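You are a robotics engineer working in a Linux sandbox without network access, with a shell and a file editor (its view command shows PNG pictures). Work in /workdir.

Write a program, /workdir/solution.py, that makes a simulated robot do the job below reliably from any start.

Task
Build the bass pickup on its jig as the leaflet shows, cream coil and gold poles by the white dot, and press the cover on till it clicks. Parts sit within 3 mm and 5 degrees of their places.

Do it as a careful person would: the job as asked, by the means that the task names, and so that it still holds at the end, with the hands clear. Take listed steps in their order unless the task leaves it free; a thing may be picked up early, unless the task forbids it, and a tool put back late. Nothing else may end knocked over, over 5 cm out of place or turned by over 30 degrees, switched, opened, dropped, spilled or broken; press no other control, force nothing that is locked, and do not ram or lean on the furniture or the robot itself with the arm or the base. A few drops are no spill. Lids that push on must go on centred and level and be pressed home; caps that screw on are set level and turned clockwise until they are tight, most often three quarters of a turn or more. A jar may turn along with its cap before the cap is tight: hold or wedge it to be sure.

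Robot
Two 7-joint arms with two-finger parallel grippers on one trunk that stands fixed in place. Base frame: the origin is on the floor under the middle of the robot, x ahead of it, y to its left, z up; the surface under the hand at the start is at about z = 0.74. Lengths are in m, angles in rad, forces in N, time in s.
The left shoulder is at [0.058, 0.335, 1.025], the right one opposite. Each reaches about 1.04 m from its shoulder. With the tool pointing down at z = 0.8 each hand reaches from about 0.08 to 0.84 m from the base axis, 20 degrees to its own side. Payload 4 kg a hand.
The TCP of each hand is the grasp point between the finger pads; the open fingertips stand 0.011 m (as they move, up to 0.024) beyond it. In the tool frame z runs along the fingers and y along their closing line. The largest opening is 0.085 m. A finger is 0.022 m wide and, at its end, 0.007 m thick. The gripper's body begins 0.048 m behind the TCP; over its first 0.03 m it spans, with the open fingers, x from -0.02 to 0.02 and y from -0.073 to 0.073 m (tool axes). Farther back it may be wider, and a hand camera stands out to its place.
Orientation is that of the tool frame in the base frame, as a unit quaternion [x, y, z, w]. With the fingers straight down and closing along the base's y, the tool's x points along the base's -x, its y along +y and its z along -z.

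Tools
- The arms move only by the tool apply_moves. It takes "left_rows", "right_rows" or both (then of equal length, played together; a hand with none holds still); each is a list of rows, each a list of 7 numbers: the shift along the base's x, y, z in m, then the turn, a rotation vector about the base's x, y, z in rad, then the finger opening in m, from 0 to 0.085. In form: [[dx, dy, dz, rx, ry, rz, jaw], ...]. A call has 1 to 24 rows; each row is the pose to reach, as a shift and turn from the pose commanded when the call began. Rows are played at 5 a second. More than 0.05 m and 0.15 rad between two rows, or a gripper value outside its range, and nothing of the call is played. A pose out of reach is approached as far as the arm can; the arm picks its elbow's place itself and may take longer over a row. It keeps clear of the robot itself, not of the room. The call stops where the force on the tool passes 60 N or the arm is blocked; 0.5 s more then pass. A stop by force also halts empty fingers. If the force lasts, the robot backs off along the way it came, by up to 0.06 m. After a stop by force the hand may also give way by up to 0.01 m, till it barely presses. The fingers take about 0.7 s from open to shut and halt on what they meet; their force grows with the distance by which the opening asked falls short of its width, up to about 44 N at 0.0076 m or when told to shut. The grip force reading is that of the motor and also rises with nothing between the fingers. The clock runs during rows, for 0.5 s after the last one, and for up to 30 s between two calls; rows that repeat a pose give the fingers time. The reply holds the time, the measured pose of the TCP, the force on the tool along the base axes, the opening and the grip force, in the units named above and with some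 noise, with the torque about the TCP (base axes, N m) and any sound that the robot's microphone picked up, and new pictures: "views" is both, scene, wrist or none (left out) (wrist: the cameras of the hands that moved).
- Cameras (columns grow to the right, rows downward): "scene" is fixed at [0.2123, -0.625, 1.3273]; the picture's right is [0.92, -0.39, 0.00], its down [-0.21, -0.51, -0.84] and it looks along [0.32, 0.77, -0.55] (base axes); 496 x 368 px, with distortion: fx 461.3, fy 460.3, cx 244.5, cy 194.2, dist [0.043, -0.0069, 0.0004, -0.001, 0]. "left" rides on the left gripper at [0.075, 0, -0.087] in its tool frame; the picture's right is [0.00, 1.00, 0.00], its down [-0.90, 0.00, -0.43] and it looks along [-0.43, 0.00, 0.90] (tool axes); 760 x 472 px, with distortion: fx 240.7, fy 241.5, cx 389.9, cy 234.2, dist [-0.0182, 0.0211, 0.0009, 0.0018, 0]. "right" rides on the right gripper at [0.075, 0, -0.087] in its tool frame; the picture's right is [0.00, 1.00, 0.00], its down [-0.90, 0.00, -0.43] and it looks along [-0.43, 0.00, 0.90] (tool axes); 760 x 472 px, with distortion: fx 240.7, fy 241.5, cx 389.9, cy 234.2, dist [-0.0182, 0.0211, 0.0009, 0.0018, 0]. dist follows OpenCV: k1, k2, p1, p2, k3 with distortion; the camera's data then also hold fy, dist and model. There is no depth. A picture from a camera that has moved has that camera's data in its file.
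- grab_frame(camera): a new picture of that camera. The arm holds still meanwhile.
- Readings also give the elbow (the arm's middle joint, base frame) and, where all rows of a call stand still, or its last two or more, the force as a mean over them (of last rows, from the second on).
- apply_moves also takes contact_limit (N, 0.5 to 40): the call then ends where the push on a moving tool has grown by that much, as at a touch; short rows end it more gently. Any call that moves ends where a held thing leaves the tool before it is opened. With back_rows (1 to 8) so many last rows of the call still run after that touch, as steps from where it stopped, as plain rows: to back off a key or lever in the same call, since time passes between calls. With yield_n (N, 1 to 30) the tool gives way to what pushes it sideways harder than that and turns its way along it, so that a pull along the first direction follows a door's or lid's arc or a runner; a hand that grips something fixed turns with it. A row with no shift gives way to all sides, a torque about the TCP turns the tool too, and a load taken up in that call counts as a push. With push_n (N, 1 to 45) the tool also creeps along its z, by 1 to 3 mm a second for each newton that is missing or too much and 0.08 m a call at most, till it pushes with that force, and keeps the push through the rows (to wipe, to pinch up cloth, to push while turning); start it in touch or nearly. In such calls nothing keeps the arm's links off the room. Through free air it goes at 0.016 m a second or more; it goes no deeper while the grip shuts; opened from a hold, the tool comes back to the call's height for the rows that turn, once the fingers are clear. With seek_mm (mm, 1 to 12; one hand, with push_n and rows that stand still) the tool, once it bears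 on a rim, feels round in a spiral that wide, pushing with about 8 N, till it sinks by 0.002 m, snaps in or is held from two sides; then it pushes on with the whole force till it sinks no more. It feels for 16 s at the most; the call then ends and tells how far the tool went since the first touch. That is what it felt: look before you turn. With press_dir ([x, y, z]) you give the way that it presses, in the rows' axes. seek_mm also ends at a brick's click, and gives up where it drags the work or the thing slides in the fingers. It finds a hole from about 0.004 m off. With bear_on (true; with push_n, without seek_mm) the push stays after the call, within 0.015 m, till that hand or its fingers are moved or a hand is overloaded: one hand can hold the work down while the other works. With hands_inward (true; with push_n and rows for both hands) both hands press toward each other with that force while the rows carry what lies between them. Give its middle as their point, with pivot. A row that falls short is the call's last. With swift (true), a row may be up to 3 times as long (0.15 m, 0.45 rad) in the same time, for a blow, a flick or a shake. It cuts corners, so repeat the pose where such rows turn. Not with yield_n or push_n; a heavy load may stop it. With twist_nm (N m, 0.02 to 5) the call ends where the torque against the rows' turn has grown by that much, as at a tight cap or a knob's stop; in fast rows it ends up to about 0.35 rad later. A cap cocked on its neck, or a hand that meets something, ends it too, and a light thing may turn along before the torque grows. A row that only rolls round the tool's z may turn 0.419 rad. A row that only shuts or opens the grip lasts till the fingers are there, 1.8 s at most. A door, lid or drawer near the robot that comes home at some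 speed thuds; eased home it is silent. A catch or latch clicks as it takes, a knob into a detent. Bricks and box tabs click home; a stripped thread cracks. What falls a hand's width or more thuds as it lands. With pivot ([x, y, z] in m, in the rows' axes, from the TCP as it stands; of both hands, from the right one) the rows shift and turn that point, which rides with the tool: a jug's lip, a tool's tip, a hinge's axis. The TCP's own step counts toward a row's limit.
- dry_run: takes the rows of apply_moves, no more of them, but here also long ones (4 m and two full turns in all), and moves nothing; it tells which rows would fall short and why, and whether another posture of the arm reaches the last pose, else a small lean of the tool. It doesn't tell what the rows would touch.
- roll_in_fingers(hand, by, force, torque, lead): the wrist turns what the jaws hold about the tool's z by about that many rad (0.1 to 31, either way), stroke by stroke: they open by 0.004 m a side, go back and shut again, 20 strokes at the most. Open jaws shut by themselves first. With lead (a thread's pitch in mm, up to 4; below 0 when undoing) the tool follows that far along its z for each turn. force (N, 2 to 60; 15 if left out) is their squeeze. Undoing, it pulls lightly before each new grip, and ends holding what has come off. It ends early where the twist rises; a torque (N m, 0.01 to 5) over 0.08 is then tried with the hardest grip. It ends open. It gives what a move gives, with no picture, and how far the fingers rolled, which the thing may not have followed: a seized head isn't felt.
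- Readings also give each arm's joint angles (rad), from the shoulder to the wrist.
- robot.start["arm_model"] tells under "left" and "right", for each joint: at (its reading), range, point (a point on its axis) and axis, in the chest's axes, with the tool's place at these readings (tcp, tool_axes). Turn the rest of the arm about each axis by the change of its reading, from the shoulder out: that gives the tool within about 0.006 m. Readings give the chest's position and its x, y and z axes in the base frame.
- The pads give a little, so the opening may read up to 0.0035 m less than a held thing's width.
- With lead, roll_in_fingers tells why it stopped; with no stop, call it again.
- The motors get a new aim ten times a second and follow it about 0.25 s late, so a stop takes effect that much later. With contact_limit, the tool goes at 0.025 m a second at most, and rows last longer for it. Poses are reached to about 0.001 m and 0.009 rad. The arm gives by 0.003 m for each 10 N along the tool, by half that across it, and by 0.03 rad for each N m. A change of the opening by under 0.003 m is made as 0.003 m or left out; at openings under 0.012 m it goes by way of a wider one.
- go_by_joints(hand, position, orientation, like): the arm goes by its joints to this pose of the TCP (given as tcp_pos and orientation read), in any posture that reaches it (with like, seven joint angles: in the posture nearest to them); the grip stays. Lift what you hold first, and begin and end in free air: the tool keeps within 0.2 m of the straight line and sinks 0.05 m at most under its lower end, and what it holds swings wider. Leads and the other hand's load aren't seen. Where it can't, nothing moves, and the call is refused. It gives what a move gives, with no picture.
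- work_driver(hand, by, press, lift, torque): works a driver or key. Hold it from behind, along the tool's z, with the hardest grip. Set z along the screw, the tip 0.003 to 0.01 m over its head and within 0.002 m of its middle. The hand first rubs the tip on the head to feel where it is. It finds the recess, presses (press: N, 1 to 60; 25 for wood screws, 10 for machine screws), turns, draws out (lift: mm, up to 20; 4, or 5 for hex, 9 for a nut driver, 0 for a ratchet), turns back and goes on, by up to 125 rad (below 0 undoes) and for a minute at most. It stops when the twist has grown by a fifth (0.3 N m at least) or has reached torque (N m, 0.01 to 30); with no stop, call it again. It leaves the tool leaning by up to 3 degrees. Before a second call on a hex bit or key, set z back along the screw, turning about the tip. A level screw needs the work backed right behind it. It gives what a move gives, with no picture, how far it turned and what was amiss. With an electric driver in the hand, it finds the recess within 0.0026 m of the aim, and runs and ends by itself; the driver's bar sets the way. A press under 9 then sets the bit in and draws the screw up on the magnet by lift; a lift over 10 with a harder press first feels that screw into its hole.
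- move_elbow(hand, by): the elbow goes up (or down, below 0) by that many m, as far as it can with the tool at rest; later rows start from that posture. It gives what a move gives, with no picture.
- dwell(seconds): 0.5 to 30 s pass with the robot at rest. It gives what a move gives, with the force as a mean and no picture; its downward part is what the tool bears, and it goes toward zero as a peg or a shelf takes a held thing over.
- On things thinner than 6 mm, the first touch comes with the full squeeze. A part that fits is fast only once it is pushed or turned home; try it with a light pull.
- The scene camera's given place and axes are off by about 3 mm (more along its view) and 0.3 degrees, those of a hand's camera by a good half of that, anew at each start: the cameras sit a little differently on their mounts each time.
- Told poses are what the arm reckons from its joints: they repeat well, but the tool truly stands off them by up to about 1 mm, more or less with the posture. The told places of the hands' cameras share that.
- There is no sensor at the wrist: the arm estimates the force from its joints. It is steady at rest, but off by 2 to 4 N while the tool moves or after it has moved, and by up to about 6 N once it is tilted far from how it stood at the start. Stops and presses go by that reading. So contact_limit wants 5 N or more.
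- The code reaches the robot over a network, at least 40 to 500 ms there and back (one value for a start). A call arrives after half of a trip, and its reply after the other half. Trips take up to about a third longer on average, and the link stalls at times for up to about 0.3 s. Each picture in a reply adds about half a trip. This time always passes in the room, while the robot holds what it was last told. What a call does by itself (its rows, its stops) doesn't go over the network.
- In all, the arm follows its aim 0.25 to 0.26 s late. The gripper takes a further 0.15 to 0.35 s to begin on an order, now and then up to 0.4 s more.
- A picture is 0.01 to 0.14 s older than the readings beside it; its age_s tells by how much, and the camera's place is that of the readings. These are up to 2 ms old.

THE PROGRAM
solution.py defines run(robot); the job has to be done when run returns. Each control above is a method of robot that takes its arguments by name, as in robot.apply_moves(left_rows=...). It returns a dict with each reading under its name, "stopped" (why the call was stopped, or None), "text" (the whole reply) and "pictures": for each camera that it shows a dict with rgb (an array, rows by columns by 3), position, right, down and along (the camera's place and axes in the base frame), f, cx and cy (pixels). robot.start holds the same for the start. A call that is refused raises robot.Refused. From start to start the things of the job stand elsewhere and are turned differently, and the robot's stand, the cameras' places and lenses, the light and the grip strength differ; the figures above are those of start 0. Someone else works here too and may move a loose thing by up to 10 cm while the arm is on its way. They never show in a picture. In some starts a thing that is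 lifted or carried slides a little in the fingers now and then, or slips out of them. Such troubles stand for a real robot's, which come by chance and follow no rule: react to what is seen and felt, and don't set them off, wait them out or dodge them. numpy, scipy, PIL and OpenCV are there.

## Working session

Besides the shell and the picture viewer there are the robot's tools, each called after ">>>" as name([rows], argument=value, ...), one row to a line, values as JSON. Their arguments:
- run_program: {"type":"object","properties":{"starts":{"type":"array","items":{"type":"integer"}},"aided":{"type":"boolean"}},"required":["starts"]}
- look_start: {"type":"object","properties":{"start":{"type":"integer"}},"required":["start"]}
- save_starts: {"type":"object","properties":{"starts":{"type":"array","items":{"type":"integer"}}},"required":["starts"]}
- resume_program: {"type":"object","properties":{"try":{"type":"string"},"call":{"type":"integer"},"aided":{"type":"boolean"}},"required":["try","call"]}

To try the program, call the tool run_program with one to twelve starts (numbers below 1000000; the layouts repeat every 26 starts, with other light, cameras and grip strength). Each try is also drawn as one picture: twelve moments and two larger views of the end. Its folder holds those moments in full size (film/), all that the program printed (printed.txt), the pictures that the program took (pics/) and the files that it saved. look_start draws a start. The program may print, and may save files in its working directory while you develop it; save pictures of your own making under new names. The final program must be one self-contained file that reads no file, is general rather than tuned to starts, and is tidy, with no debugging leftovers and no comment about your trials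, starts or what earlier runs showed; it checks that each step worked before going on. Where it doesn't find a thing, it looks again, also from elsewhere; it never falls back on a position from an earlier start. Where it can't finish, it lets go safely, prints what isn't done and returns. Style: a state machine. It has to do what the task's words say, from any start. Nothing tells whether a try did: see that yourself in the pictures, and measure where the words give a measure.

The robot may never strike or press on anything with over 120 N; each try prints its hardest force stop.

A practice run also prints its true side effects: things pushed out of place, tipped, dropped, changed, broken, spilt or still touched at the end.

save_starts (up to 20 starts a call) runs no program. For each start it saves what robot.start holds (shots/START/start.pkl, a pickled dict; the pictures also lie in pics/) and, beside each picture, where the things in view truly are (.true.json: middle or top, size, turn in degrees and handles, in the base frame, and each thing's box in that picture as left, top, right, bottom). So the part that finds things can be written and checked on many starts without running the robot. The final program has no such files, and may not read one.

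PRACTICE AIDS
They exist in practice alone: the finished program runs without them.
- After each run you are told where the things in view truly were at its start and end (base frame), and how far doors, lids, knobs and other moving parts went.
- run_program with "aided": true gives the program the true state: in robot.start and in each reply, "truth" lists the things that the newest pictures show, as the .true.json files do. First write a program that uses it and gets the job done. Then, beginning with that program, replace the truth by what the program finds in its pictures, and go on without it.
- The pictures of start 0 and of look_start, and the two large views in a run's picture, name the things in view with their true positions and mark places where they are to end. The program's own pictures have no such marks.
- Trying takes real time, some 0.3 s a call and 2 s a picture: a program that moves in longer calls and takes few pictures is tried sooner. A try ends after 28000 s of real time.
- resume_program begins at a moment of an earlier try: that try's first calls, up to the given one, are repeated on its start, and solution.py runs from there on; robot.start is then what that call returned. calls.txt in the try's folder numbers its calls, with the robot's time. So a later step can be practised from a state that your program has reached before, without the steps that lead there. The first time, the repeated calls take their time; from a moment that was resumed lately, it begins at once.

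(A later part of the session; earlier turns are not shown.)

```bash
cd /workdir && cat p1_core.py p2_shapes.py p3_vision.py
```

```text
from dataclasses import dataclass, field
from functools import cache, cached_property
from itertools import product

import cv2
import numpy as np
from scipy.spatial.transform import Rotation

MM = 0.001
DEG = np.pi / 180


# --------------------------------------------------------------------------------------
# Poses (4 x 4 matrices)
# --------------------------------------------------------------------------------------

def pose(position=(0, 0, 0), turn=(0, 0, 0)):
    """A pose from a position and a rotation vector."""
    result = np.eye(4)
    result[:3, :3] = Rotation.from_rotvec(turn).as_matrix()
    result[:3, 3] = position
    return result


def flat(x, y, z, yaw):
    return pose((x, y, z), (0, 0, yaw))


def shifted(start, shift):
    """The pose moved along the base's axes."""
    return pose(shift) @ start


def raised(start, height):
    return shifted(start, (0, 0, height))


def carry(frame, points):
    """Points given in a frame, in the frame's parent."""
    return np.asarray(points, float) @ frame[:3, :3].T + frame[:3, 3]


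def inverse(frame):
    return np.linalg.inv(frame)


def turn_of(frame):
    return Rotation.from_matrix(frame[:3, :3]).as_rotvec()


def yaw_of(frame):
    return np.arctan2(frame[1, 0], frame[0, 0])


def tilt_of(frame):
    """The angle between a frame's z and the vertical, whichever end is up."""
    return np.arccos(min(1.0, abs(frame[2, 2])))


def wrapped(angle, period=2 * np.pi):
    return (angle + period / 2) % period - period / 2


POINTING_DOWN = pose(turn=(0, np.pi, 0))
HALF_TURN = pose(turn=(0, 0, np.pi))


def tool_pose(position, yaw, lean=(0, 0)):
    """The tool pointing down, turned by yaw, with its tip then swung along lean (x, y; rad)."""
    return pose(position, (lean[1], -lean[0], 0)) @ flat(0, 0, 0, yaw) @ POINTING_DOWN


def tool_angles(tool):
    """The yaw and the lean of a tool pose."""
    out = tool[:2, 2]
    lean = out * np.arccos(np.clip(-tool[2, 2], -1, 1)) / max(np.linalg.norm(out), 1e-9)
    return yaw_of(pose(turn=(-lean[1], lean[0], 0)) @ tool @ POINTING_DOWN), lean


def close(first, second, distance, angle):
    """Whether two poses differ by less than a distance and an angle."""
    offset = inverse(first) @ second
    return np.linalg.norm(offset[:3, 3]) < distance and np.linalg.norm(turn_of(offset)) < angle


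# --------------------------------------------------------------------------------------
# Shapes. A thing's frame lies in the middle of its foot, with x along its length.
# An edge sample is a row of 10: point, tangent, outward direction, and whether the inner
# side is the brighter (1), the darker (-1) or either (0).
# --------------------------------------------------------------------------------------

HOLE_ROW = np.array([-28.5, -9.5, 9.5, 28.5]) * MM
ROW_OFFSET = 11.3 * MM
POLE_RADIUS = 4.75 * MM
POLE_LENGTH = 22 * MM


def ring(x, y, z, radius, count, shade=0):
    angle = (np.arange(count) + 0.5) * 2 * np.pi / count
    cos, sin, zero = np.cos(angle), np.sin(angle), np.zeros(count)
    return np.column_stack([x + radius * cos, y + radius * sin, zero + z,
                            -sin, cos, zero, cos, sin, zero, zero + shade])


def outline(corners, z, spacing, spare=1.5 * MM):
    """Samples along a counter-clockwise polygon, clear of its corners."""
    rows = []
    for start, end in zip(corners, np.roll(corners, -1, 0)):
        length = np.linalg.norm(end - start)
        tx, ty = (end - start) / length
        for run in np.linspace(spare, length - spare, max(3, int(length / spacing))):
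            rows.append([start[0] + tx * run, start[1] + ty * run, z, tx, ty, 0, ty, -tx, 0, 0])
    return np.array(rows)


def rectangle(half_x, half_y):
    return np.array([(1, -1), (1, 1), (-1, 1), (-1, -1)]) * (half_x, half_y)


def box(low, high):
    return np.array(list(product(*zip(low, high))))


def coil_outline():
    rows = []
    for sx, sy in product((-1, 1), repeat=2):
        arc = ring(sx * 34 * MM, sy * 2 * MM, 13 * MM, 9 * MM, 16)
        rows.append(arc[(arc[:, 6] * sx > 0) & (arc[:, 7] * sy > 0)])
    straight = outline(rectangle(34 * MM, 11 * MM), 13 * MM, 4 * MM)
    return np.vstack(rows + [straight[straight[:, 6] == 0]])


def holes(xs, ys, z, radius, count, shade=-1):
    return np.vstack([ring(x, y, z, radius, count, shade) for x in xs for y in ys])


@dataclass(eq=False)
class Shape:
    """A block with an outline (rim), marks on its top and a colour relative to the table's."""
    name: str
    size: np.ndarray
    face: float
    colour: tuple
    rim: np.ndarray
    wall: float = 0.0
    marks: np.ndarray = field(default_factory=lambda: np.zeros((0, 10)))
    solids: list = field(default_factory=list)

    def edges(self, eye):
        """What shows from the eye: where a wall faces it, the outline is that wall's foot."""
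        rim = self.rim.copy()
        rim[((eye - rim[:, :3]) * rim[:, 6:9]).sum(1) > 0, 2] -= self.wall
        return np.vstack([rim, self.marks])

    def corners(self, margin=0.0):
        half = self.size[:2] / 2 + margin
        return box((*-half, 0), (*half, self.size[2]))


class Pole(Shape):
    def edges(self, eye):
        """The ends that show from the eye and the two sides of the barrel."""
        toward = eye[:2] / max(np.linalg.norm(eye[:2]), 1e-9)
        rows = []
        for end, shoulder, shows in ((POLE_LENGTH, POLE_LENGTH - MM, eye[2] > POLE_LENGTH + 0.02),
                                     (0, MM, eye[2] < -0.02)):
            circle = ring(0, 0, shoulder, POLE_RADIUS, 20)
            if shows:
                rows += [circle, ring(0, 0, end, POLE_RADIUS - MM, 12)]
            else:
                rows.append(circle[circle[:, 6:8] @ toward > 0.3])
        slant = np.linalg.norm(eye[:2]) / np.linalg.norm(eye)
        for sign, z in product((-1, 1), np.linspace(2 * MM, 20 * MM, int(12 * slant))):
            nx, ny = -sign * toward[1], sign * toward[0]
            rows.append([[nx * POLE_RADIUS, ny * POLE_RADIUS, z, 0, 0, 1, nx, ny, 0, 0]])
        return np.vstack(rows)


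def millimetres(*values):
    return np.array(values, float) * MM


def blocks(*sizes):
    """Boxes on the foot, mirrored in x and y: (x, y, half length, half width, height) in mm."""
    return [box((sx * x - dx, sy * y - dy, 0), (sx * x + dx, sy * y + dy, z)) * MM
            for x, y, dx, dy, z in sizes for sx, sy in product((-1, 1), repeat=2)]


# A colour is a range each of brightness, of red over green and of green over blue.
PLATE_CORNERS = millimetres((46, -25), (46, -7), (60, -7), (60, 7), (46, 7), (46, 25))
COIL_MARKS = np.vstack([holes(HOLE_ROW, [0], 13 * MM, 5.05 * MM, 16),
                        holes(millimetres(-38.2, 38.2), [0], 13 * MM, 1.9 * MM, 8)])
JIG_SCREWS = holes(millimetres(-69, 69), millimetres(-39, 39), 20.2 * MM, 3.5 * MM, 16, 1)
JIG_DOT = ring(0, 38 * MM, 20 * MM, 7 * MM, 32, 1)

JIG = Shape("jig", millimetres(160, 100, 20), 20 * MM, ((0.25, 0.85), (0.27, 0.85), (0.02, 0.36)),
            outline(rectangle(80 * MM, 50 * MM), 19.5 * MM, 8 * MM, 4 * MM), 19.5 * MM,
            np.vstack([JIG_SCREWS, JIG_DOT]), blocks((40, 25, 40, 25, 20), (54, 0, 2, 2, 28)))
JIG_MARKS = Shape("jig's marks", JIG.size, JIG.face, JIG.colour, np.zeros((0, 10)), 0.0, JIG.marks)
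HOLDER = Shape("pole holder", millimetres(144, 72, 15), 15 * MM,
               ((0.65, 1.4), (0.18, 0.45), (0.2, 0.46)),
               outline(rectangle(72 * MM, 36 * MM), 15 * MM, 6 * MM), 15 * MM)
PLATE = Shape("base plate", millimetres(120, 50, 17.5), 1.5 * MM,
              ((0.3, 2.5), (-0.15, 0.65), (0.42, 1.2)),
              outline(np.vstack([PLATE_CORNERS, -PLATE_CORNERS]), 1.5 * MM, 3 * MM), 1.5 * MM,
              holes(millimetres(-54, 54), [0], 1.1 * MM, 2.5 * MM, 12, 0),
              blocks((23, 12.5, 23, 12.5, 1.5), (53, 0, 7, 7, 1.5), (20, 21.5, 20, 1, 7.5),
                     (38.2, 11.3, 1.5, 1.5, 17.5)))
BAR = Shape("ferrite bar", millimetres(64, 12, 6), 6 * MM, ((0.3, 0.72), (-0.1, 0.14), (-0.15, 0.1)),
            outline(rectangle(32 * MM, 6 * MM), 6 * MM, 1.5 * MM), 6 * MM)
CREAM = Shape("cream coil", millimetres(86, 22, 13), 13 * MM, ((0.95, 2.5), (-0.1, 0.16), (0.09, 0.34)),
              coil_outline(), 0.6 * MM, COIL_MARKS)
BLACK = Shape("black coil", millimetres(86, 22, 13), 13 * MM, ((0.12, 0.52), (-0.12, 0.2), (-0.15, 0.16)),
              coil_outline(), 0.6 * MM, COIL_MARKS)
COVER = Shape("cover", millimetres(92, 50, 21), 21 * MM, ((0.25, 1.2), (0.85, 2.0), (-0.15, 0.15)),
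              outline(rectangle(46 * MM, 25 * MM), 21 * MM, 4 * MM, 4 * MM), 21 * MM,
              holes(HOLE_ROW, (-ROW_OFFSET, ROW_OFFSET), 21 * MM, 5.6 * MM, 12))
GOLD = Pole("gold pole", millimetres(9.5, 9.5, 22), POLE_LENGTH,
            ((0.2, 2.5), (-0.15, 0.7), (0.3, 1.3)), ring(0, 0, POLE_LENGTH, POLE_RADIUS, 16))
SILVER = Pole("silver pole", GOLD.size, POLE_LENGTH,
              ((0.3, 2.5), (-0.15, 0.2), (-0.15, 0.2)), GOLD.rim)
POLE_HEAD = Shape("pole's head", GOLD.size, POLE_LENGTH, GOLD.colour,
                  ring(0, 0, POLE_LENGTH - MM, POLE_RADIUS, 24), 0.0,
                  ring(0, 0, POLE_LENGTH, POLE_RADIUS - MM, 16))
TABLE_COLOUR = ((0.5, 1.3), (-0.07, 0.09), (-0.08, 0.09))


def tip_length(width):
    """How far the fingertips stand beyond the TCP at this opening."""
    return np.interp(width, millimetres(0, 22, 35, 50, 60, 70, 85),
                     millimetres(24, 24, 23.1, 21, 18.9, 16.3, 11.2))


def finger_hulls(width):
    """Corner points, in the tool frame, of each finger's pad, back and links."""
    gap, tip = width / 2, tip_length(width)
    pad = box((-11 * MM, gap, tip - 40 * MM), (11 * MM, gap + 7 * MM, tip))
    back = box((-9 * MM, gap + 7 * MM, tip - 50 * MM), (9 * MM, gap + 15 * MM, tip - 11 * MM))
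    links = np.vstack([box((-19 * MM, gap + 2 * MM, tip - 46 * MM), (19 * MM, gap + 22 * MM, tip - 38 * MM)),
                       box((-20 * MM, 8 * MM, -70 * MM), (20 * MM, 73 * MM, -55 * MM))])
    return [hull * (1, sign, 1) for hull in (pad, back, links) for sign in (-1, 1)]


# --------------------------------------------------------------------------------------
# Pictures
# --------------------------------------------------------------------------------------

def sample(image, pixels, blend=cv2.INTER_LINEAR):
    """The image at a 2D array of pixel positions; zero off the picture."""
    return cv2.remap(image, pixels.astype(np.float32), None, blend)


def likeness(tones, colour):
    """From 0 to 1: how well tones lie in the ranges of a colour."""
    low, high = np.array(colour, np.float32).T
    return np.clip(0.5 + np.minimum(tones - low, high - tones) / (0.12, 0.06, 0.06), 0, 1).min(-1)


def camera_pose(picture):
    """The camera's pose as the robot tells it."""
    axes = np.column_stack([picture[axis] for axis in ("right", "down", "along")])
    return pose(picture["position"], Rotation.from_matrix(axes).as_rotvec())


class View:
    """A picture from a hand's camera, with the hand as it stood then."""

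    def __init__(self, picture, hand):
        self.hand, self.tool, self.width = hand, hand.tool, hand.width
        self.rgb = np.asarray(picture["rgb"], np.float32)
        self.focal = np.array([picture["f"], picture.get("fy", picture["f"])])
        self.middle = np.array([picture["cx"], picture["cy"]])
        self.dist = np.array(picture.get("dist", np.zeros(5)), float)

    @property
    def camera(self):
        return self.tool @ self.hand.mount

    def project(self, points, camera=None):
        """The pixels of points of the base frame; far off the picture for those out of view."""
        camera = self.camera if camera is None else camera
        local = (np.asarray(points) - camera[:3, 3]) @ camera[:3, :3]
        depth = np.maximum(local[..., 2], 1e-4)
        x, y = np.clip(local[..., 0] / depth, -3, 3), np.clip(local[..., 1] / depth, -3, 3)
        k1, k2, p1, p2, k3 = self.dist
        r2 = x * x + y * y
        capped = np.minimum(r2, 4.0)
        scale = 1 + capped * (k1 + capped * (k2 + capped * k3))
        return np.stack([x * scale + 2 * p1 * x * y + p2 * (r2 + 2 * x * x),
                         y * scale + 2 * p2 * x * y + p1 * (r2 + 2 * y * y)],
                        -1) * self.focal + self.middle

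    def mask_without(self, hulls, mask):
        """A copy of the mask with the pictures of these convex bodies cut out."""
        mask = mask.copy()
        for hull in hulls:
            corners = cv2.convexHull(np.round(self.project(hull)).astype(np.int32))
            cv2.fillConvexPoly(mask, corners, 0)
        return mask

    @cached_property
    def clear(self):
        """1 where the gripper does not cover the picture."""
        mask = np.zeros(self.rgb.shape[:2], np.float32)
        palm = self.project(carry(self.tool, (0, 0, -40 * MM)))[1]
        mask[3:int(palm), 3:-3] = 1
        mask = self.mask_without([carry(self.tool, hull) for hull in finger_hulls(self.width)], mask)
        return cv2.erode(mask, np.ones((3, 3), np.uint8))

    @cached_property
    def tones(self):
        """Brightness, red over green and green over blue, all relative to the table's grey."""
        rgb = cv2.GaussianBlur(self.rgb, (0, 0), 0.7)
        pixels = rgb[::4, ::4][self.clear[::4, ::4] > 0]
        peak = pixels.max(1)
        grey = pixels[(peak - pixels.min(1) < 0.3 * peak) & (peak > 50)]
        rgb = rgb / np.median(grey if len(grey) > 100 else pixels + 1, 0)
        bright = rgb.mean(2)
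        return np.dstack([bright, (rgb[..., 0] - rgb[..., 1]) / (bright + 0.02),
                          (rgb[..., 1] - rgb[..., 2]) / (bright + 0.02)]).astype(np.float32)

    @cached_property
    def grain(self):
        return edge_field(self.rgb, 0.7)


def edge_field(rgb, blur):
    """Each pixel's edge direction as a doubled angle, 1 long on clear edges, 0 on plain areas."""
    level = np.sqrt(cv2.GaussianBlur(rgb, (0, 0), blur) + 10)
    gx, gy = (cv2.Sobel(level, -1, dx, 1 - dx) / 8 for dx in (1, 0))
    xx, yy, xy = (gx * gx).mean(2), (gy * gy).mean(2), (gx * gy).mean(2)
    return np.dstack([xx - yy, 2 * xy]) / (xx + yy + 0.012)[..., None]


# --------------------------------------------------------------------------------------
# Fitting shapes to pictures
# --------------------------------------------------------------------------------------

def edges_in(view, shape, place, mask):
    """The shape's edge samples that are open to the view, their pixels and outward normals."""
    edges = shape.edges(carry(inverse(place), view.camera[:3, 3]))
    pixels, along, out = (view.project(carry(place, edges[:, :3] + 1e-4 * shift))
                          for shift in (0, edges[:, 3:6], edges[:, 6:9]))
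    normals = (along - pixels)[:, ::-1] * (1, -1)
    normals /= np.linalg.norm(normals, axis=1, keepdims=True) + 1e-12
    normals *= np.where(((out - pixels) * normals).sum(1) < 0, -1, 1)[:, None]
    shown = sample(mask, pixels[None])[0] > 0.99
    return edges[shown], pixels[shown], normals[shown]


def agreement(views, shape, place, trials, hidden=()):
< truncated lines 352-412 >
... axis."""
    expected = place if expected is None else expected
    masks = [view.mask_without(hidden, view.clear) for view in views]
    spread = np.maximum(spread, 1e-7)
    offset = inverse(expected) @ place
    guess = np.r_[offset[:3, 3], turn_of(offset)] / spread

    def placed(values):
        return expected @ pose(*np.split(values * spread, 2))

    for reach in reaches:
        pairs = [nearest_edges(view, shape, placed(guess), reach, mask)
                 for view, mask in zip(views, masks)]
        guess = adjust(views, pairs, placed, guess, reach)
    return placed(guess)


def freedom(x=0.0, y=0.0, z=0.0, roll=0.0, pitch=0.0, yaw=0.0):
    """Six amounts from millimetres and degrees."""
    return np.array([x * MM, y * MM, z * MM, roll * DEG, pitch * DEG, yaw * DEG])


def grid(reach, step):
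    return list(zip(reach, np.maximum(step, 1e-9)))


def colour_share(views, shape, place, colour):
    """How much of the middle line of a thing's top has this colour, in the view that shows most."""
    line = np.zeros((21, 3))
    if isinstance(shape, Pole):
        line[:, 2] = np.linspace(8 * MM, POLE_LENGTH, len(line))
    else:
        line[:, 0], line[:, 2] = np.linspace(-0.36, 0.36, len(line)) * shape.size[0], shape.face
        line[:, 1] = np.resize((-0.36, 0.36), len(line)) * min(shape.size[1], 22 * MM)
    shares = [0.0]
    for view in views:
        pixels = view.project(carry(place, line))[None]
        shown = sample(view.clear, pixels)[0] > 0.99
        if shown.sum() > 5:
            shares.append(likeness(sample(view.tones, pixels)[0][shown], colour).mean())
    return max(shares)


def best_views(views, place, count):
    """The views that show a place from nearest and most from above."""
    around = carry(place, box((-0.012, -0.012, 0), (0.012, 0.012, 0.02)))
    rated = []
    for view in views:
        ray = view.camera[:3, 3] - place[:3, 3]
        if sample(view.clear, view.project(around)[None]).min() > 0.99:
            rated.append((np.linalg.norm(ray) ** 2 / ray[2], len(rated), view))
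    return [view for *_, view in sorted(rated)[:count]]


# --------------------------------------------------------------------------------------
# Finding things on the table
# --------------------------------------------------------------------------------------

class Plan:
    """A grid over the table: rows run along the base's x, columns along its y."""

    def __init__(self, low, high, cell):
        self.low, self.cell = np.array(low), cell
        self.xy = np.dstack(np.meshgrid(np.arange(low[0], high[0], cell),
                                        np.arange(low[1], high[1], cell), indexing="ij"))

    def seen(self, view, z):
        """The pixel of each cell at this height, and how well the view shows it."""
        points = np.dstack([self.xy, np.full(self.xy.shape[:2], z)])
        pixels = view.project(points).astype(np.float32)
        ray = view.camera[:3, 3] - points
        steep = ray[..., 2] / np.linalg.norm(ray, axis=2)
        shown = sample(cv2.erode(view.clear, np.ones((7, 7), np.uint8)), pixels)
        return pixels, (shown * np.where(steep > 0.5, steep ** 4, 0)).astype(np.float32)

    def blend(self, views, z, layer):
        """The mean over the views of layer(view, pixels)."""
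        total, weights = 0, 0.05
        for view in views:
            pixels, weight = self.seen(view, z)
            if weight.any():
                values = np.atleast_3d(layer(view, pixels))
                total, weights = total + values * weight[..., None], weights + weight[..., None]
        return (total / weights).astype(np.float32)

    def cells(self, points):
        """Column and row of points of the base frame."""
        return ((np.asarray(points)[..., :2] - self.low) / self.cell)[..., ::-1]

    def cover(self, image, points, value):
        corners = cv2.convexHull(np.round(self.cells(points)).astype(np.int32))
        cv2.fillConvexPoly(image, corners, value)

    def peaks(self, score, apart, floor, count):
        """The strongest local maxima, as (row, column)."""
        size = 2 * int(apart / self.cell) + 1
        top = (score >= cv2.dilate(score, np.ones((size, size), np.uint8))) & (score > floor)
        return sorted(zip(*np.nonzero(top)), key=lambda cell: -score[cell])[:count]


@dataclass(eq=False)
class Thing:
    shape: Shape
    place: np.ndarray

    def corners(self, margin=0.0):
        return carry(self.place, self.shape.corners(margin))

    @property
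    def middle(self):
        return carry(self.place, (0, 0, self.shape.size[2] / 2))

    @property
    def solids(self):
        return [carry(self.place, solid) for solid in self.shape.solids] or [self.corners()]

    @property
    def on_its_side(self):
        return tilt_of(self.place) > 55 * DEG

    def sliding(self, shift, turn):
        """The freedom, by its own axes, that it has on a level surface (mm, degrees)."""
        upward = abs(self.place[2, :3]) > 0.7
        turns = turn * upward * (1, 1, not isinstance(self.shape, Pole))
        return freedom(*shift * ~upward, *turns)

    def distance(self, point):
        """How far a point lies from its outline, as seen from above; 0 inside."""
        outline = cv2.convexHull(self.corners()[:, :2].astype(np.float32))
        return max(0.0, -cv2.pointPolygonTest(outline, tuple(map(float, point[:2])), True))


def find_block(views, plan, shape, floor, taken, count=3):
    """The best match of a flat part that lies at this height, off the things already taken."""
    tint = plan.blend(views, floor + shape.face,
                      lambda view, pixels: likeness(sample(view.tones, pixels), shape.colour))[..., 0]
    for thing in taken:
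        plan.cover(tint, thing.corners(), 0)
    reach = int((shape.size[0] / 2 + 12 * MM) / plan.cell)
    x, y = np.mgrid[-reach:reach + 1, -reach:reach + 1] * plan.cell
    yaws, scores = np.arange(0, np.pi, 7.5 * DEG), []
    for yaw in yaws:
        outside = np.maximum(abs(x * np.cos(yaw) + y * np.sin(yaw)) - shape.size[0] / 2,
                             abs(y * np.cos(yaw) - x * np.sin(yaw)) - shape.size[1] / 2)
        inner, border = outside < 0, (outside > MM) & (outside < 8 * MM)
        scores.append(cv2.filter2D(tint, -1, inner / inner.sum() - border / border.sum(),
                                   borderType=cv2.BORDER_CONSTANT))
    best, found = 0.4, None
    for cell in plan.peaks(np.max(scores, 0), 15 * MM, 0.2, 4):
        place = flat(*plan.xy[cell], floor, yaws[np.argmax([score[cell] for score in scores])])
        near = best_views(views, place, count)
        if near:
            place = comb(near, shape, place, grid(freedom(7.5, 4.5, yaw=7.5), freedom(1.5, 1.5, yaw=1.5)))
            place = refine(near, shape, place, freedom(3, 3, yaw=3))
            merit = support(near, shape, place)
            if merit > best and colour_share(near, shape, place, shape.colour) > 0.3:
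                best, found = merit, Thing(shape, place)
    return found


def find_jig(views, plan, floor):
    """The jig, turned so that its dot lies on its own +y side."""
    jig = find_block(views, plan, JIG, floor, [], count=1)
    if jig:
        def whiteness(place):
            spot = carry(place, box(millimetres(-3, 35, 20), millimetres(3, 41, 20)))
            return sum(sample(view.tones, view.project(spot)[None])[0, :, 0].mean()
                       for view in best_views(views, place, 4))
        jig.place = max((jig.place, jig.place @ HALF_TURN), key=whiteness)
    return jig


def calibrate(hand, views, jig):
    """Fits the camera's mount and the jig's place to the jig's marks; tells how well they fit."""
    pairs = []
    for view in views:
        place = comb([view], JIG, jig.place, grid(freedom(12, 12, yaw=2), freedom(0.75, 0.75, yaw=1)))
        place = refine([view], JIG_MARKS, place, freedom(2, 2, 4, 0.5, 0.5, 1), reaches=(4, 3, 2))
        pairs.append(nearest_edges(view, JIG_MARKS, place, 1.5, view.clear))
    spread = np.r_[freedom(3, 3, 3, 0.4, 0.4, 0.4), 10 * MM, 10 * MM, 3 * DEG]

    def placed(values):
        shift = values * spread
        hand.mount = hand.told_mount @ pose(shift[:3], shift[3:6])
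        return jig.place @ flat(shift[6], shift[7], 0, shift[8])

    guess = np.zeros(len(spread))
    for reach in (20, 4, 1.5, 1.25):
        guess = adjust(views, pairs, placed, guess, reach)
        if reach < 5:
            pairs = [nearest_edges(view, JIG_MARKS, placed(guess), 1.5, view.clear) for view in views]
    jig.place = placed(guess)
    return support(views, JIG_MARKS, jig.place)


def ring_kernel(radius, cell):
    """Filters for the two layers of an edge field that answer 1 to a circle of this radius."""
    reach = int(radius / cell) + 2
    y, x = np.mgrid[-reach:reach + 1, -reach:reach + 1] * cell
    weight = np.clip(1 - abs(np.hypot(x, y) - radius) / (1.2 * cell), 0, 1)
    angle = 2 * np.arctan2(y, x)
    return np.cos(angle) * weight / weight.sum(), np.sin(angle) * weight / weight.sum()


def disc_scores(views, plan, z):
    """For each cell: how well the views show the round top of a pole there, at this height."""
    kernels = ring_kernel(POLE_RADIUS - 0.4 * MM, plan.cell)

    def layer(view, pixels):
        grain = edge_field(sample(view.rgb, pixels), 0.6)
        return sum(cv2.filter2D(grain[..., k], -1, kernel) for k, kernel in enumerate(kernels))

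    return plan.blend(views, z, layer)[..., 0]


def pole_of(views, place):
    """A pole of the metal that the views show at this place."""
    barrel = carry(place, box(millimetres(-2, -2, 12), millimetres(2, 2, 22)))
    tones = np.vstack([sample(view.tones, view.project(barrel)[None])[0] for view in views])
    return Thing(GOLD if np.median(tones[:, 2]) > 0.25 else SILVER, place)


def standing_poles(views, plan, z, allowed, leaning):
    """Poles that stand at this height on the allowed cells, each with its merit."""
    score = disc_scores(views, plan, z + POLE_LENGTH - 0.5 * MM) * allowed
    for cell in plan.peaks(score, 6 * MM, 0.35, 14):
        place = flat(*plan.xy[cell], z, 0)
        near = best_views(views, place, 4)
        if near:
            if leaning:
                place = leaning_pole(near, place)
            else:
                place = refine(near, GOLD, place, freedom(1.5, 1.5), reaches=(2, 1.5, 1.25))
            yield support(near, GOLD, place), pole_of(near, place)


def leaning_pole(views, place):
    """Fits a pole that may lean, turning it about its top, which shows best."""
    top = pose((0, 0, POLE_LENGTH))
    trials = np.array([place @ top @ pose((0, 0, z), (roll, pitch, 0)) @ inverse(top)
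                       for z in millimetres(-2, 0) for roll, pitch in product(np.arange(-3, 4) * 6 * DEG, repeat=2)])
    place = trials[np.argmax(agreement(views, GOLD, place, trials))]
    return refine(views, GOLD, place, freedom(3, 3, 2, 8, 8), reaches=(1.5, 1.5, 1.25))


def lying_pose(x, y, z, yaw):
    """The pose of a pole that lies at this height with its middle over x, y."""
    return flat(x, y, z + POLE_RADIUS, yaw) @ pose((-POLE_LENGTH / 2, 0, 0), (0, np.pi / 2, 0))


def lying_poles(views, plan, z, allowed):
    """Poles that lie at this height on the allowed cells, each with its merit."""
    grain = plan.blend(views, z + POLE_RADIUS, lambda view, pixels: edge_field(sample(view.rgb, pixels), 0.6))
    reach = int(15 * MM / plan.cell)
    x, y = np.mgrid[-reach:reach + 1, -reach:reach + 1] * plan.cell
    yaws, scores = np.arange(0, np.pi, 10 * DEG), []
    for yaw in yaws:
        along, across = abs(x * np.cos(yaw) + y * np.sin(yaw)), abs(y * np.cos(yaw) - x * np.sin(yaw))
        sides = (abs(across - POLE_RADIUS) < MM) & (along < 9 * MM)
        ends = (abs(along - POLE_LENGTH / 2) < 1.2 * MM) & (across < 3 * MM)
        scores.append(cv2.filter2D(grain @ np.float32((np.cos(2 * yaw), -np.sin(2 * yaw))), -1,
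                                   0.6 * sides / sides.sum() - 0.4 * ends / ends.sum()))
    for cell in plan.peaks(np.max(scores, 0) * allowed, 8 * MM, 0.25, 6):
        place = lying_pose(*plan.xy[cell], z, yaws[np.argmax([score[cell] for score in scores])])
        near = best_views(views, place, 4)
        if near:
            place = refine(near, GOLD, place, freedom(0, 2, 2, 8), reaches=(2, 1.5, 1.25))
            yield support(near, GOLD, place), pole_of(near, place)


# --------------------------------------------------------------------------------------
# Parts in the hand and on their seats
# --------------------------------------------------------------------------------------

def held_pose(view, held):
    """Where the view shows a held part; None if it has slid too far to be fitted as it is."""
    expected = view.tool @ held.place
    if isinstance(held.shape, Pole):
        shape, least, limits = POLE_HEAD, 0.25, (1.5 * MM, 1)
        place = comb([view], shape, expected, grid(freedom(7), freedom(0.5)))
        place = refine([view], shape, place, freedom(1, 0.25), reaches=(1.5, 1.25))
    else:
        shape, least, limits = held.shape, 0.55, (6 * MM, 8 * DEG)
        place = comb([view], shape, expected, grid(freedom(8, 0, 6, 0, 12), freedom(1, 0, 1, 0, 2)))
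        place = refine([view], shape, place, freedom(1.5, 0.5, 1, 0.5, 1.5, 0.7))
    off = inverse(expected) @ place  # DEV
    print("held", np.round(off[:3, 3] / MM, 1), np.round(turn_of(off) / DEG, 1), round(support([view], shape, place), 2))  # DEV
    return place if support([view], shape, place) > least and close(place, expected, *limits) else None


def seated_offset(views, shape, seat):
    """How a part that is on or above its seat stands off it; None if it is not there."""
    if isinstance(shape, Pole):
        rises = np.array([seat @ pose((0, 0, z)) for z in np.arange(-1, 19, 0.5) * MM])
        place = rises[np.argmax(agreement(views, POLE_HEAD, seat, rises))]
        place = refine(views, POLE_HEAD, place, freedom(0.4, 0.4, 1), reaches=(1.5, 1.25))
        top = carry(place, ring(0, 0, POLE_LENGTH, 2 * MM, 8)[:, :3])
        bright = min(np.median(sample(view.tones, view.project(top)[None])[0, :, 0]) for view in views)
        merit, least = support(views, POLE_HEAD, place) * (bright > 0.4), 0.3
        print("bright", round(bright, 2), end=" ")  # DEV
    else:
        rises = np.array([seat @ pose((x, y, z), (0, pitch, 0)) for x, y, z, pitch in product(
            millimetres(-1, 0, 1), millimetres(-1, 0, 1), np.arange(0, 21) * MM, np.arange(-6, 7) * 1.5 * DEG)])
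        place = rises[np.argmax(agreement(views, shape, seat, rises))]
        place = refine(views, shape, place, freedom(1, 1, 1.5, 1, 1.5, 1))
        merit, least = support(views, shape, place), 0.55
    offset = inverse(seat) @ place
    print("seated", np.round(offset[:3, 3] / MM, 1), np.round(turn_of(offset) / DEG, 1), round(merit, 2))  # DEV
    return offset if merit > least and np.linalg.norm(offset[:2, 3]) < 2.5 * MM and abs(yaw_of(offset)) < 3 * DEG else None
```

```bash
cd /workdir && sed -n 108,175p p3_vision.py
```

```text
def agreement(views, shape, place, trials, hidden=()):
    """For each trial pose near a place: how well the pictures' edges bear it out (up to 1)."""
    total, count = np.zeros(len(trials)), 0
    for view in views:
        edges, _, normals = edges_in(view, shape, place, view.mask_without(hidden, view.clear))
        if len(edges):
            points = edges[:, :3] @ trials[:, :3, :3].transpose(0, 2, 1) + trials[:, None, :3, 3]
            doubled = np.column_stack([normals[:, 0] ** 2 - normals[:, 1] ** 2, 2 * normals.prod(1)])
            total += (sample(view.grain, view.project(points)) * doubled).sum((1, 2))
            count += len(edges)
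    return total / max(count, 20)


def support(views, shape, place, hidden=()):
    return agreement(views, shape, place, place[None], hidden)[0]


def comb(views, shape, place, ranges, hidden=()):
    """The best pose on a grid round a place; ranges holds (reach, step) for its own six axes."""
    steps = np.array(list(product(*(np.arange(-round(reach / step), round(reach / step) + 1) * step
                                    for reach, step in ranges))))
    moves = np.tile(np.eye(4), (len(steps), 1, 1))
    moves[:, :3, :3], moves[:, :3, 3] = Rotation.from_rotvec(steps[:, 3:]).as_matrix(), steps[:, :3]
    trials = place @ moves
    return trials[np.argmax(agreement(views, shape, place, trials, hidden))]


def nearest_edges(view, shape, place, reach, mask):
    """Edge samples paired with the strongest picture edge within reach (pixels) of each."""
    edges, pixels, normals = edges_in(view, shape, place, mask)
    if not len(edges):
        return edges[:, :3], pixels, normals
    offsets = np.arange(-reach - 0.75, reach + 0.76, 0.25)
    profile = sample(view.rgb, pixels[:, None] + normals[:, None] * offsets[:, None], cv2.INTER_CUBIC)
    fall = profile[:, :-4] - profile[:, 4:]
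    strength = np.where(edges[:, 9:] == 0, np.linalg.norm(fall, axis=2),
                        fall.sum(2) * edges[:, 9:] / np.sqrt(3))
    peak = strength.argmax(1)
    good = (peak > 0) & (peak < strength.shape[1] - 1) & (strength.max(1) > 6)
    before, at, after = (strength[good, peak[good] + step] for step in (-1, 0, 1))
    found = offsets[peak[good] + 2] + 0.125 * (before - after) / np.minimum(before - 2 * at + after, -1e-6)
    return edges[good, :3], pixels[good] + normals[good] * found[:, None], normals[good]


def adjust(views, pairs, placed, guess, reach):
    """The values, each of unit spread, for which placed(values) lays the samples on their edges."""
    def misses(values):
        place = placed(values)
        return np.concatenate([((view.project(carry(place, points)) - pixels) * normals).sum(1)
                               for view, (points, pixels, normals) in zip(views, pairs)])

    unit = np.eye(len(guess))
    for _ in range(4):
        off = misses(guess)
        slopes = np.array([misses(guess + 0.01 * step) - off for step in unit]) / 0.01
        weighted = slopes / (0.25 + (off / (0.6 * reach)) ** 2)
        guess = guess - np.linalg.solve(weighted @ slopes.T + unit, weighted @ off + guess)
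    return guess


def refine(views, shape, place, spread, hidden=(), reaches=(2.5, 1.5, 1.25), expected=None):
    """Fits a pose to the edges; spread is how far it may stray from the expected, by axis."""
    expected = place if expected is None else expected
    masks = [view.mask_without(hidden, view.clear) for view in views]
    spread = np.maximum(spread, 1e-7)
    offset = inverse(expected) @ place
```

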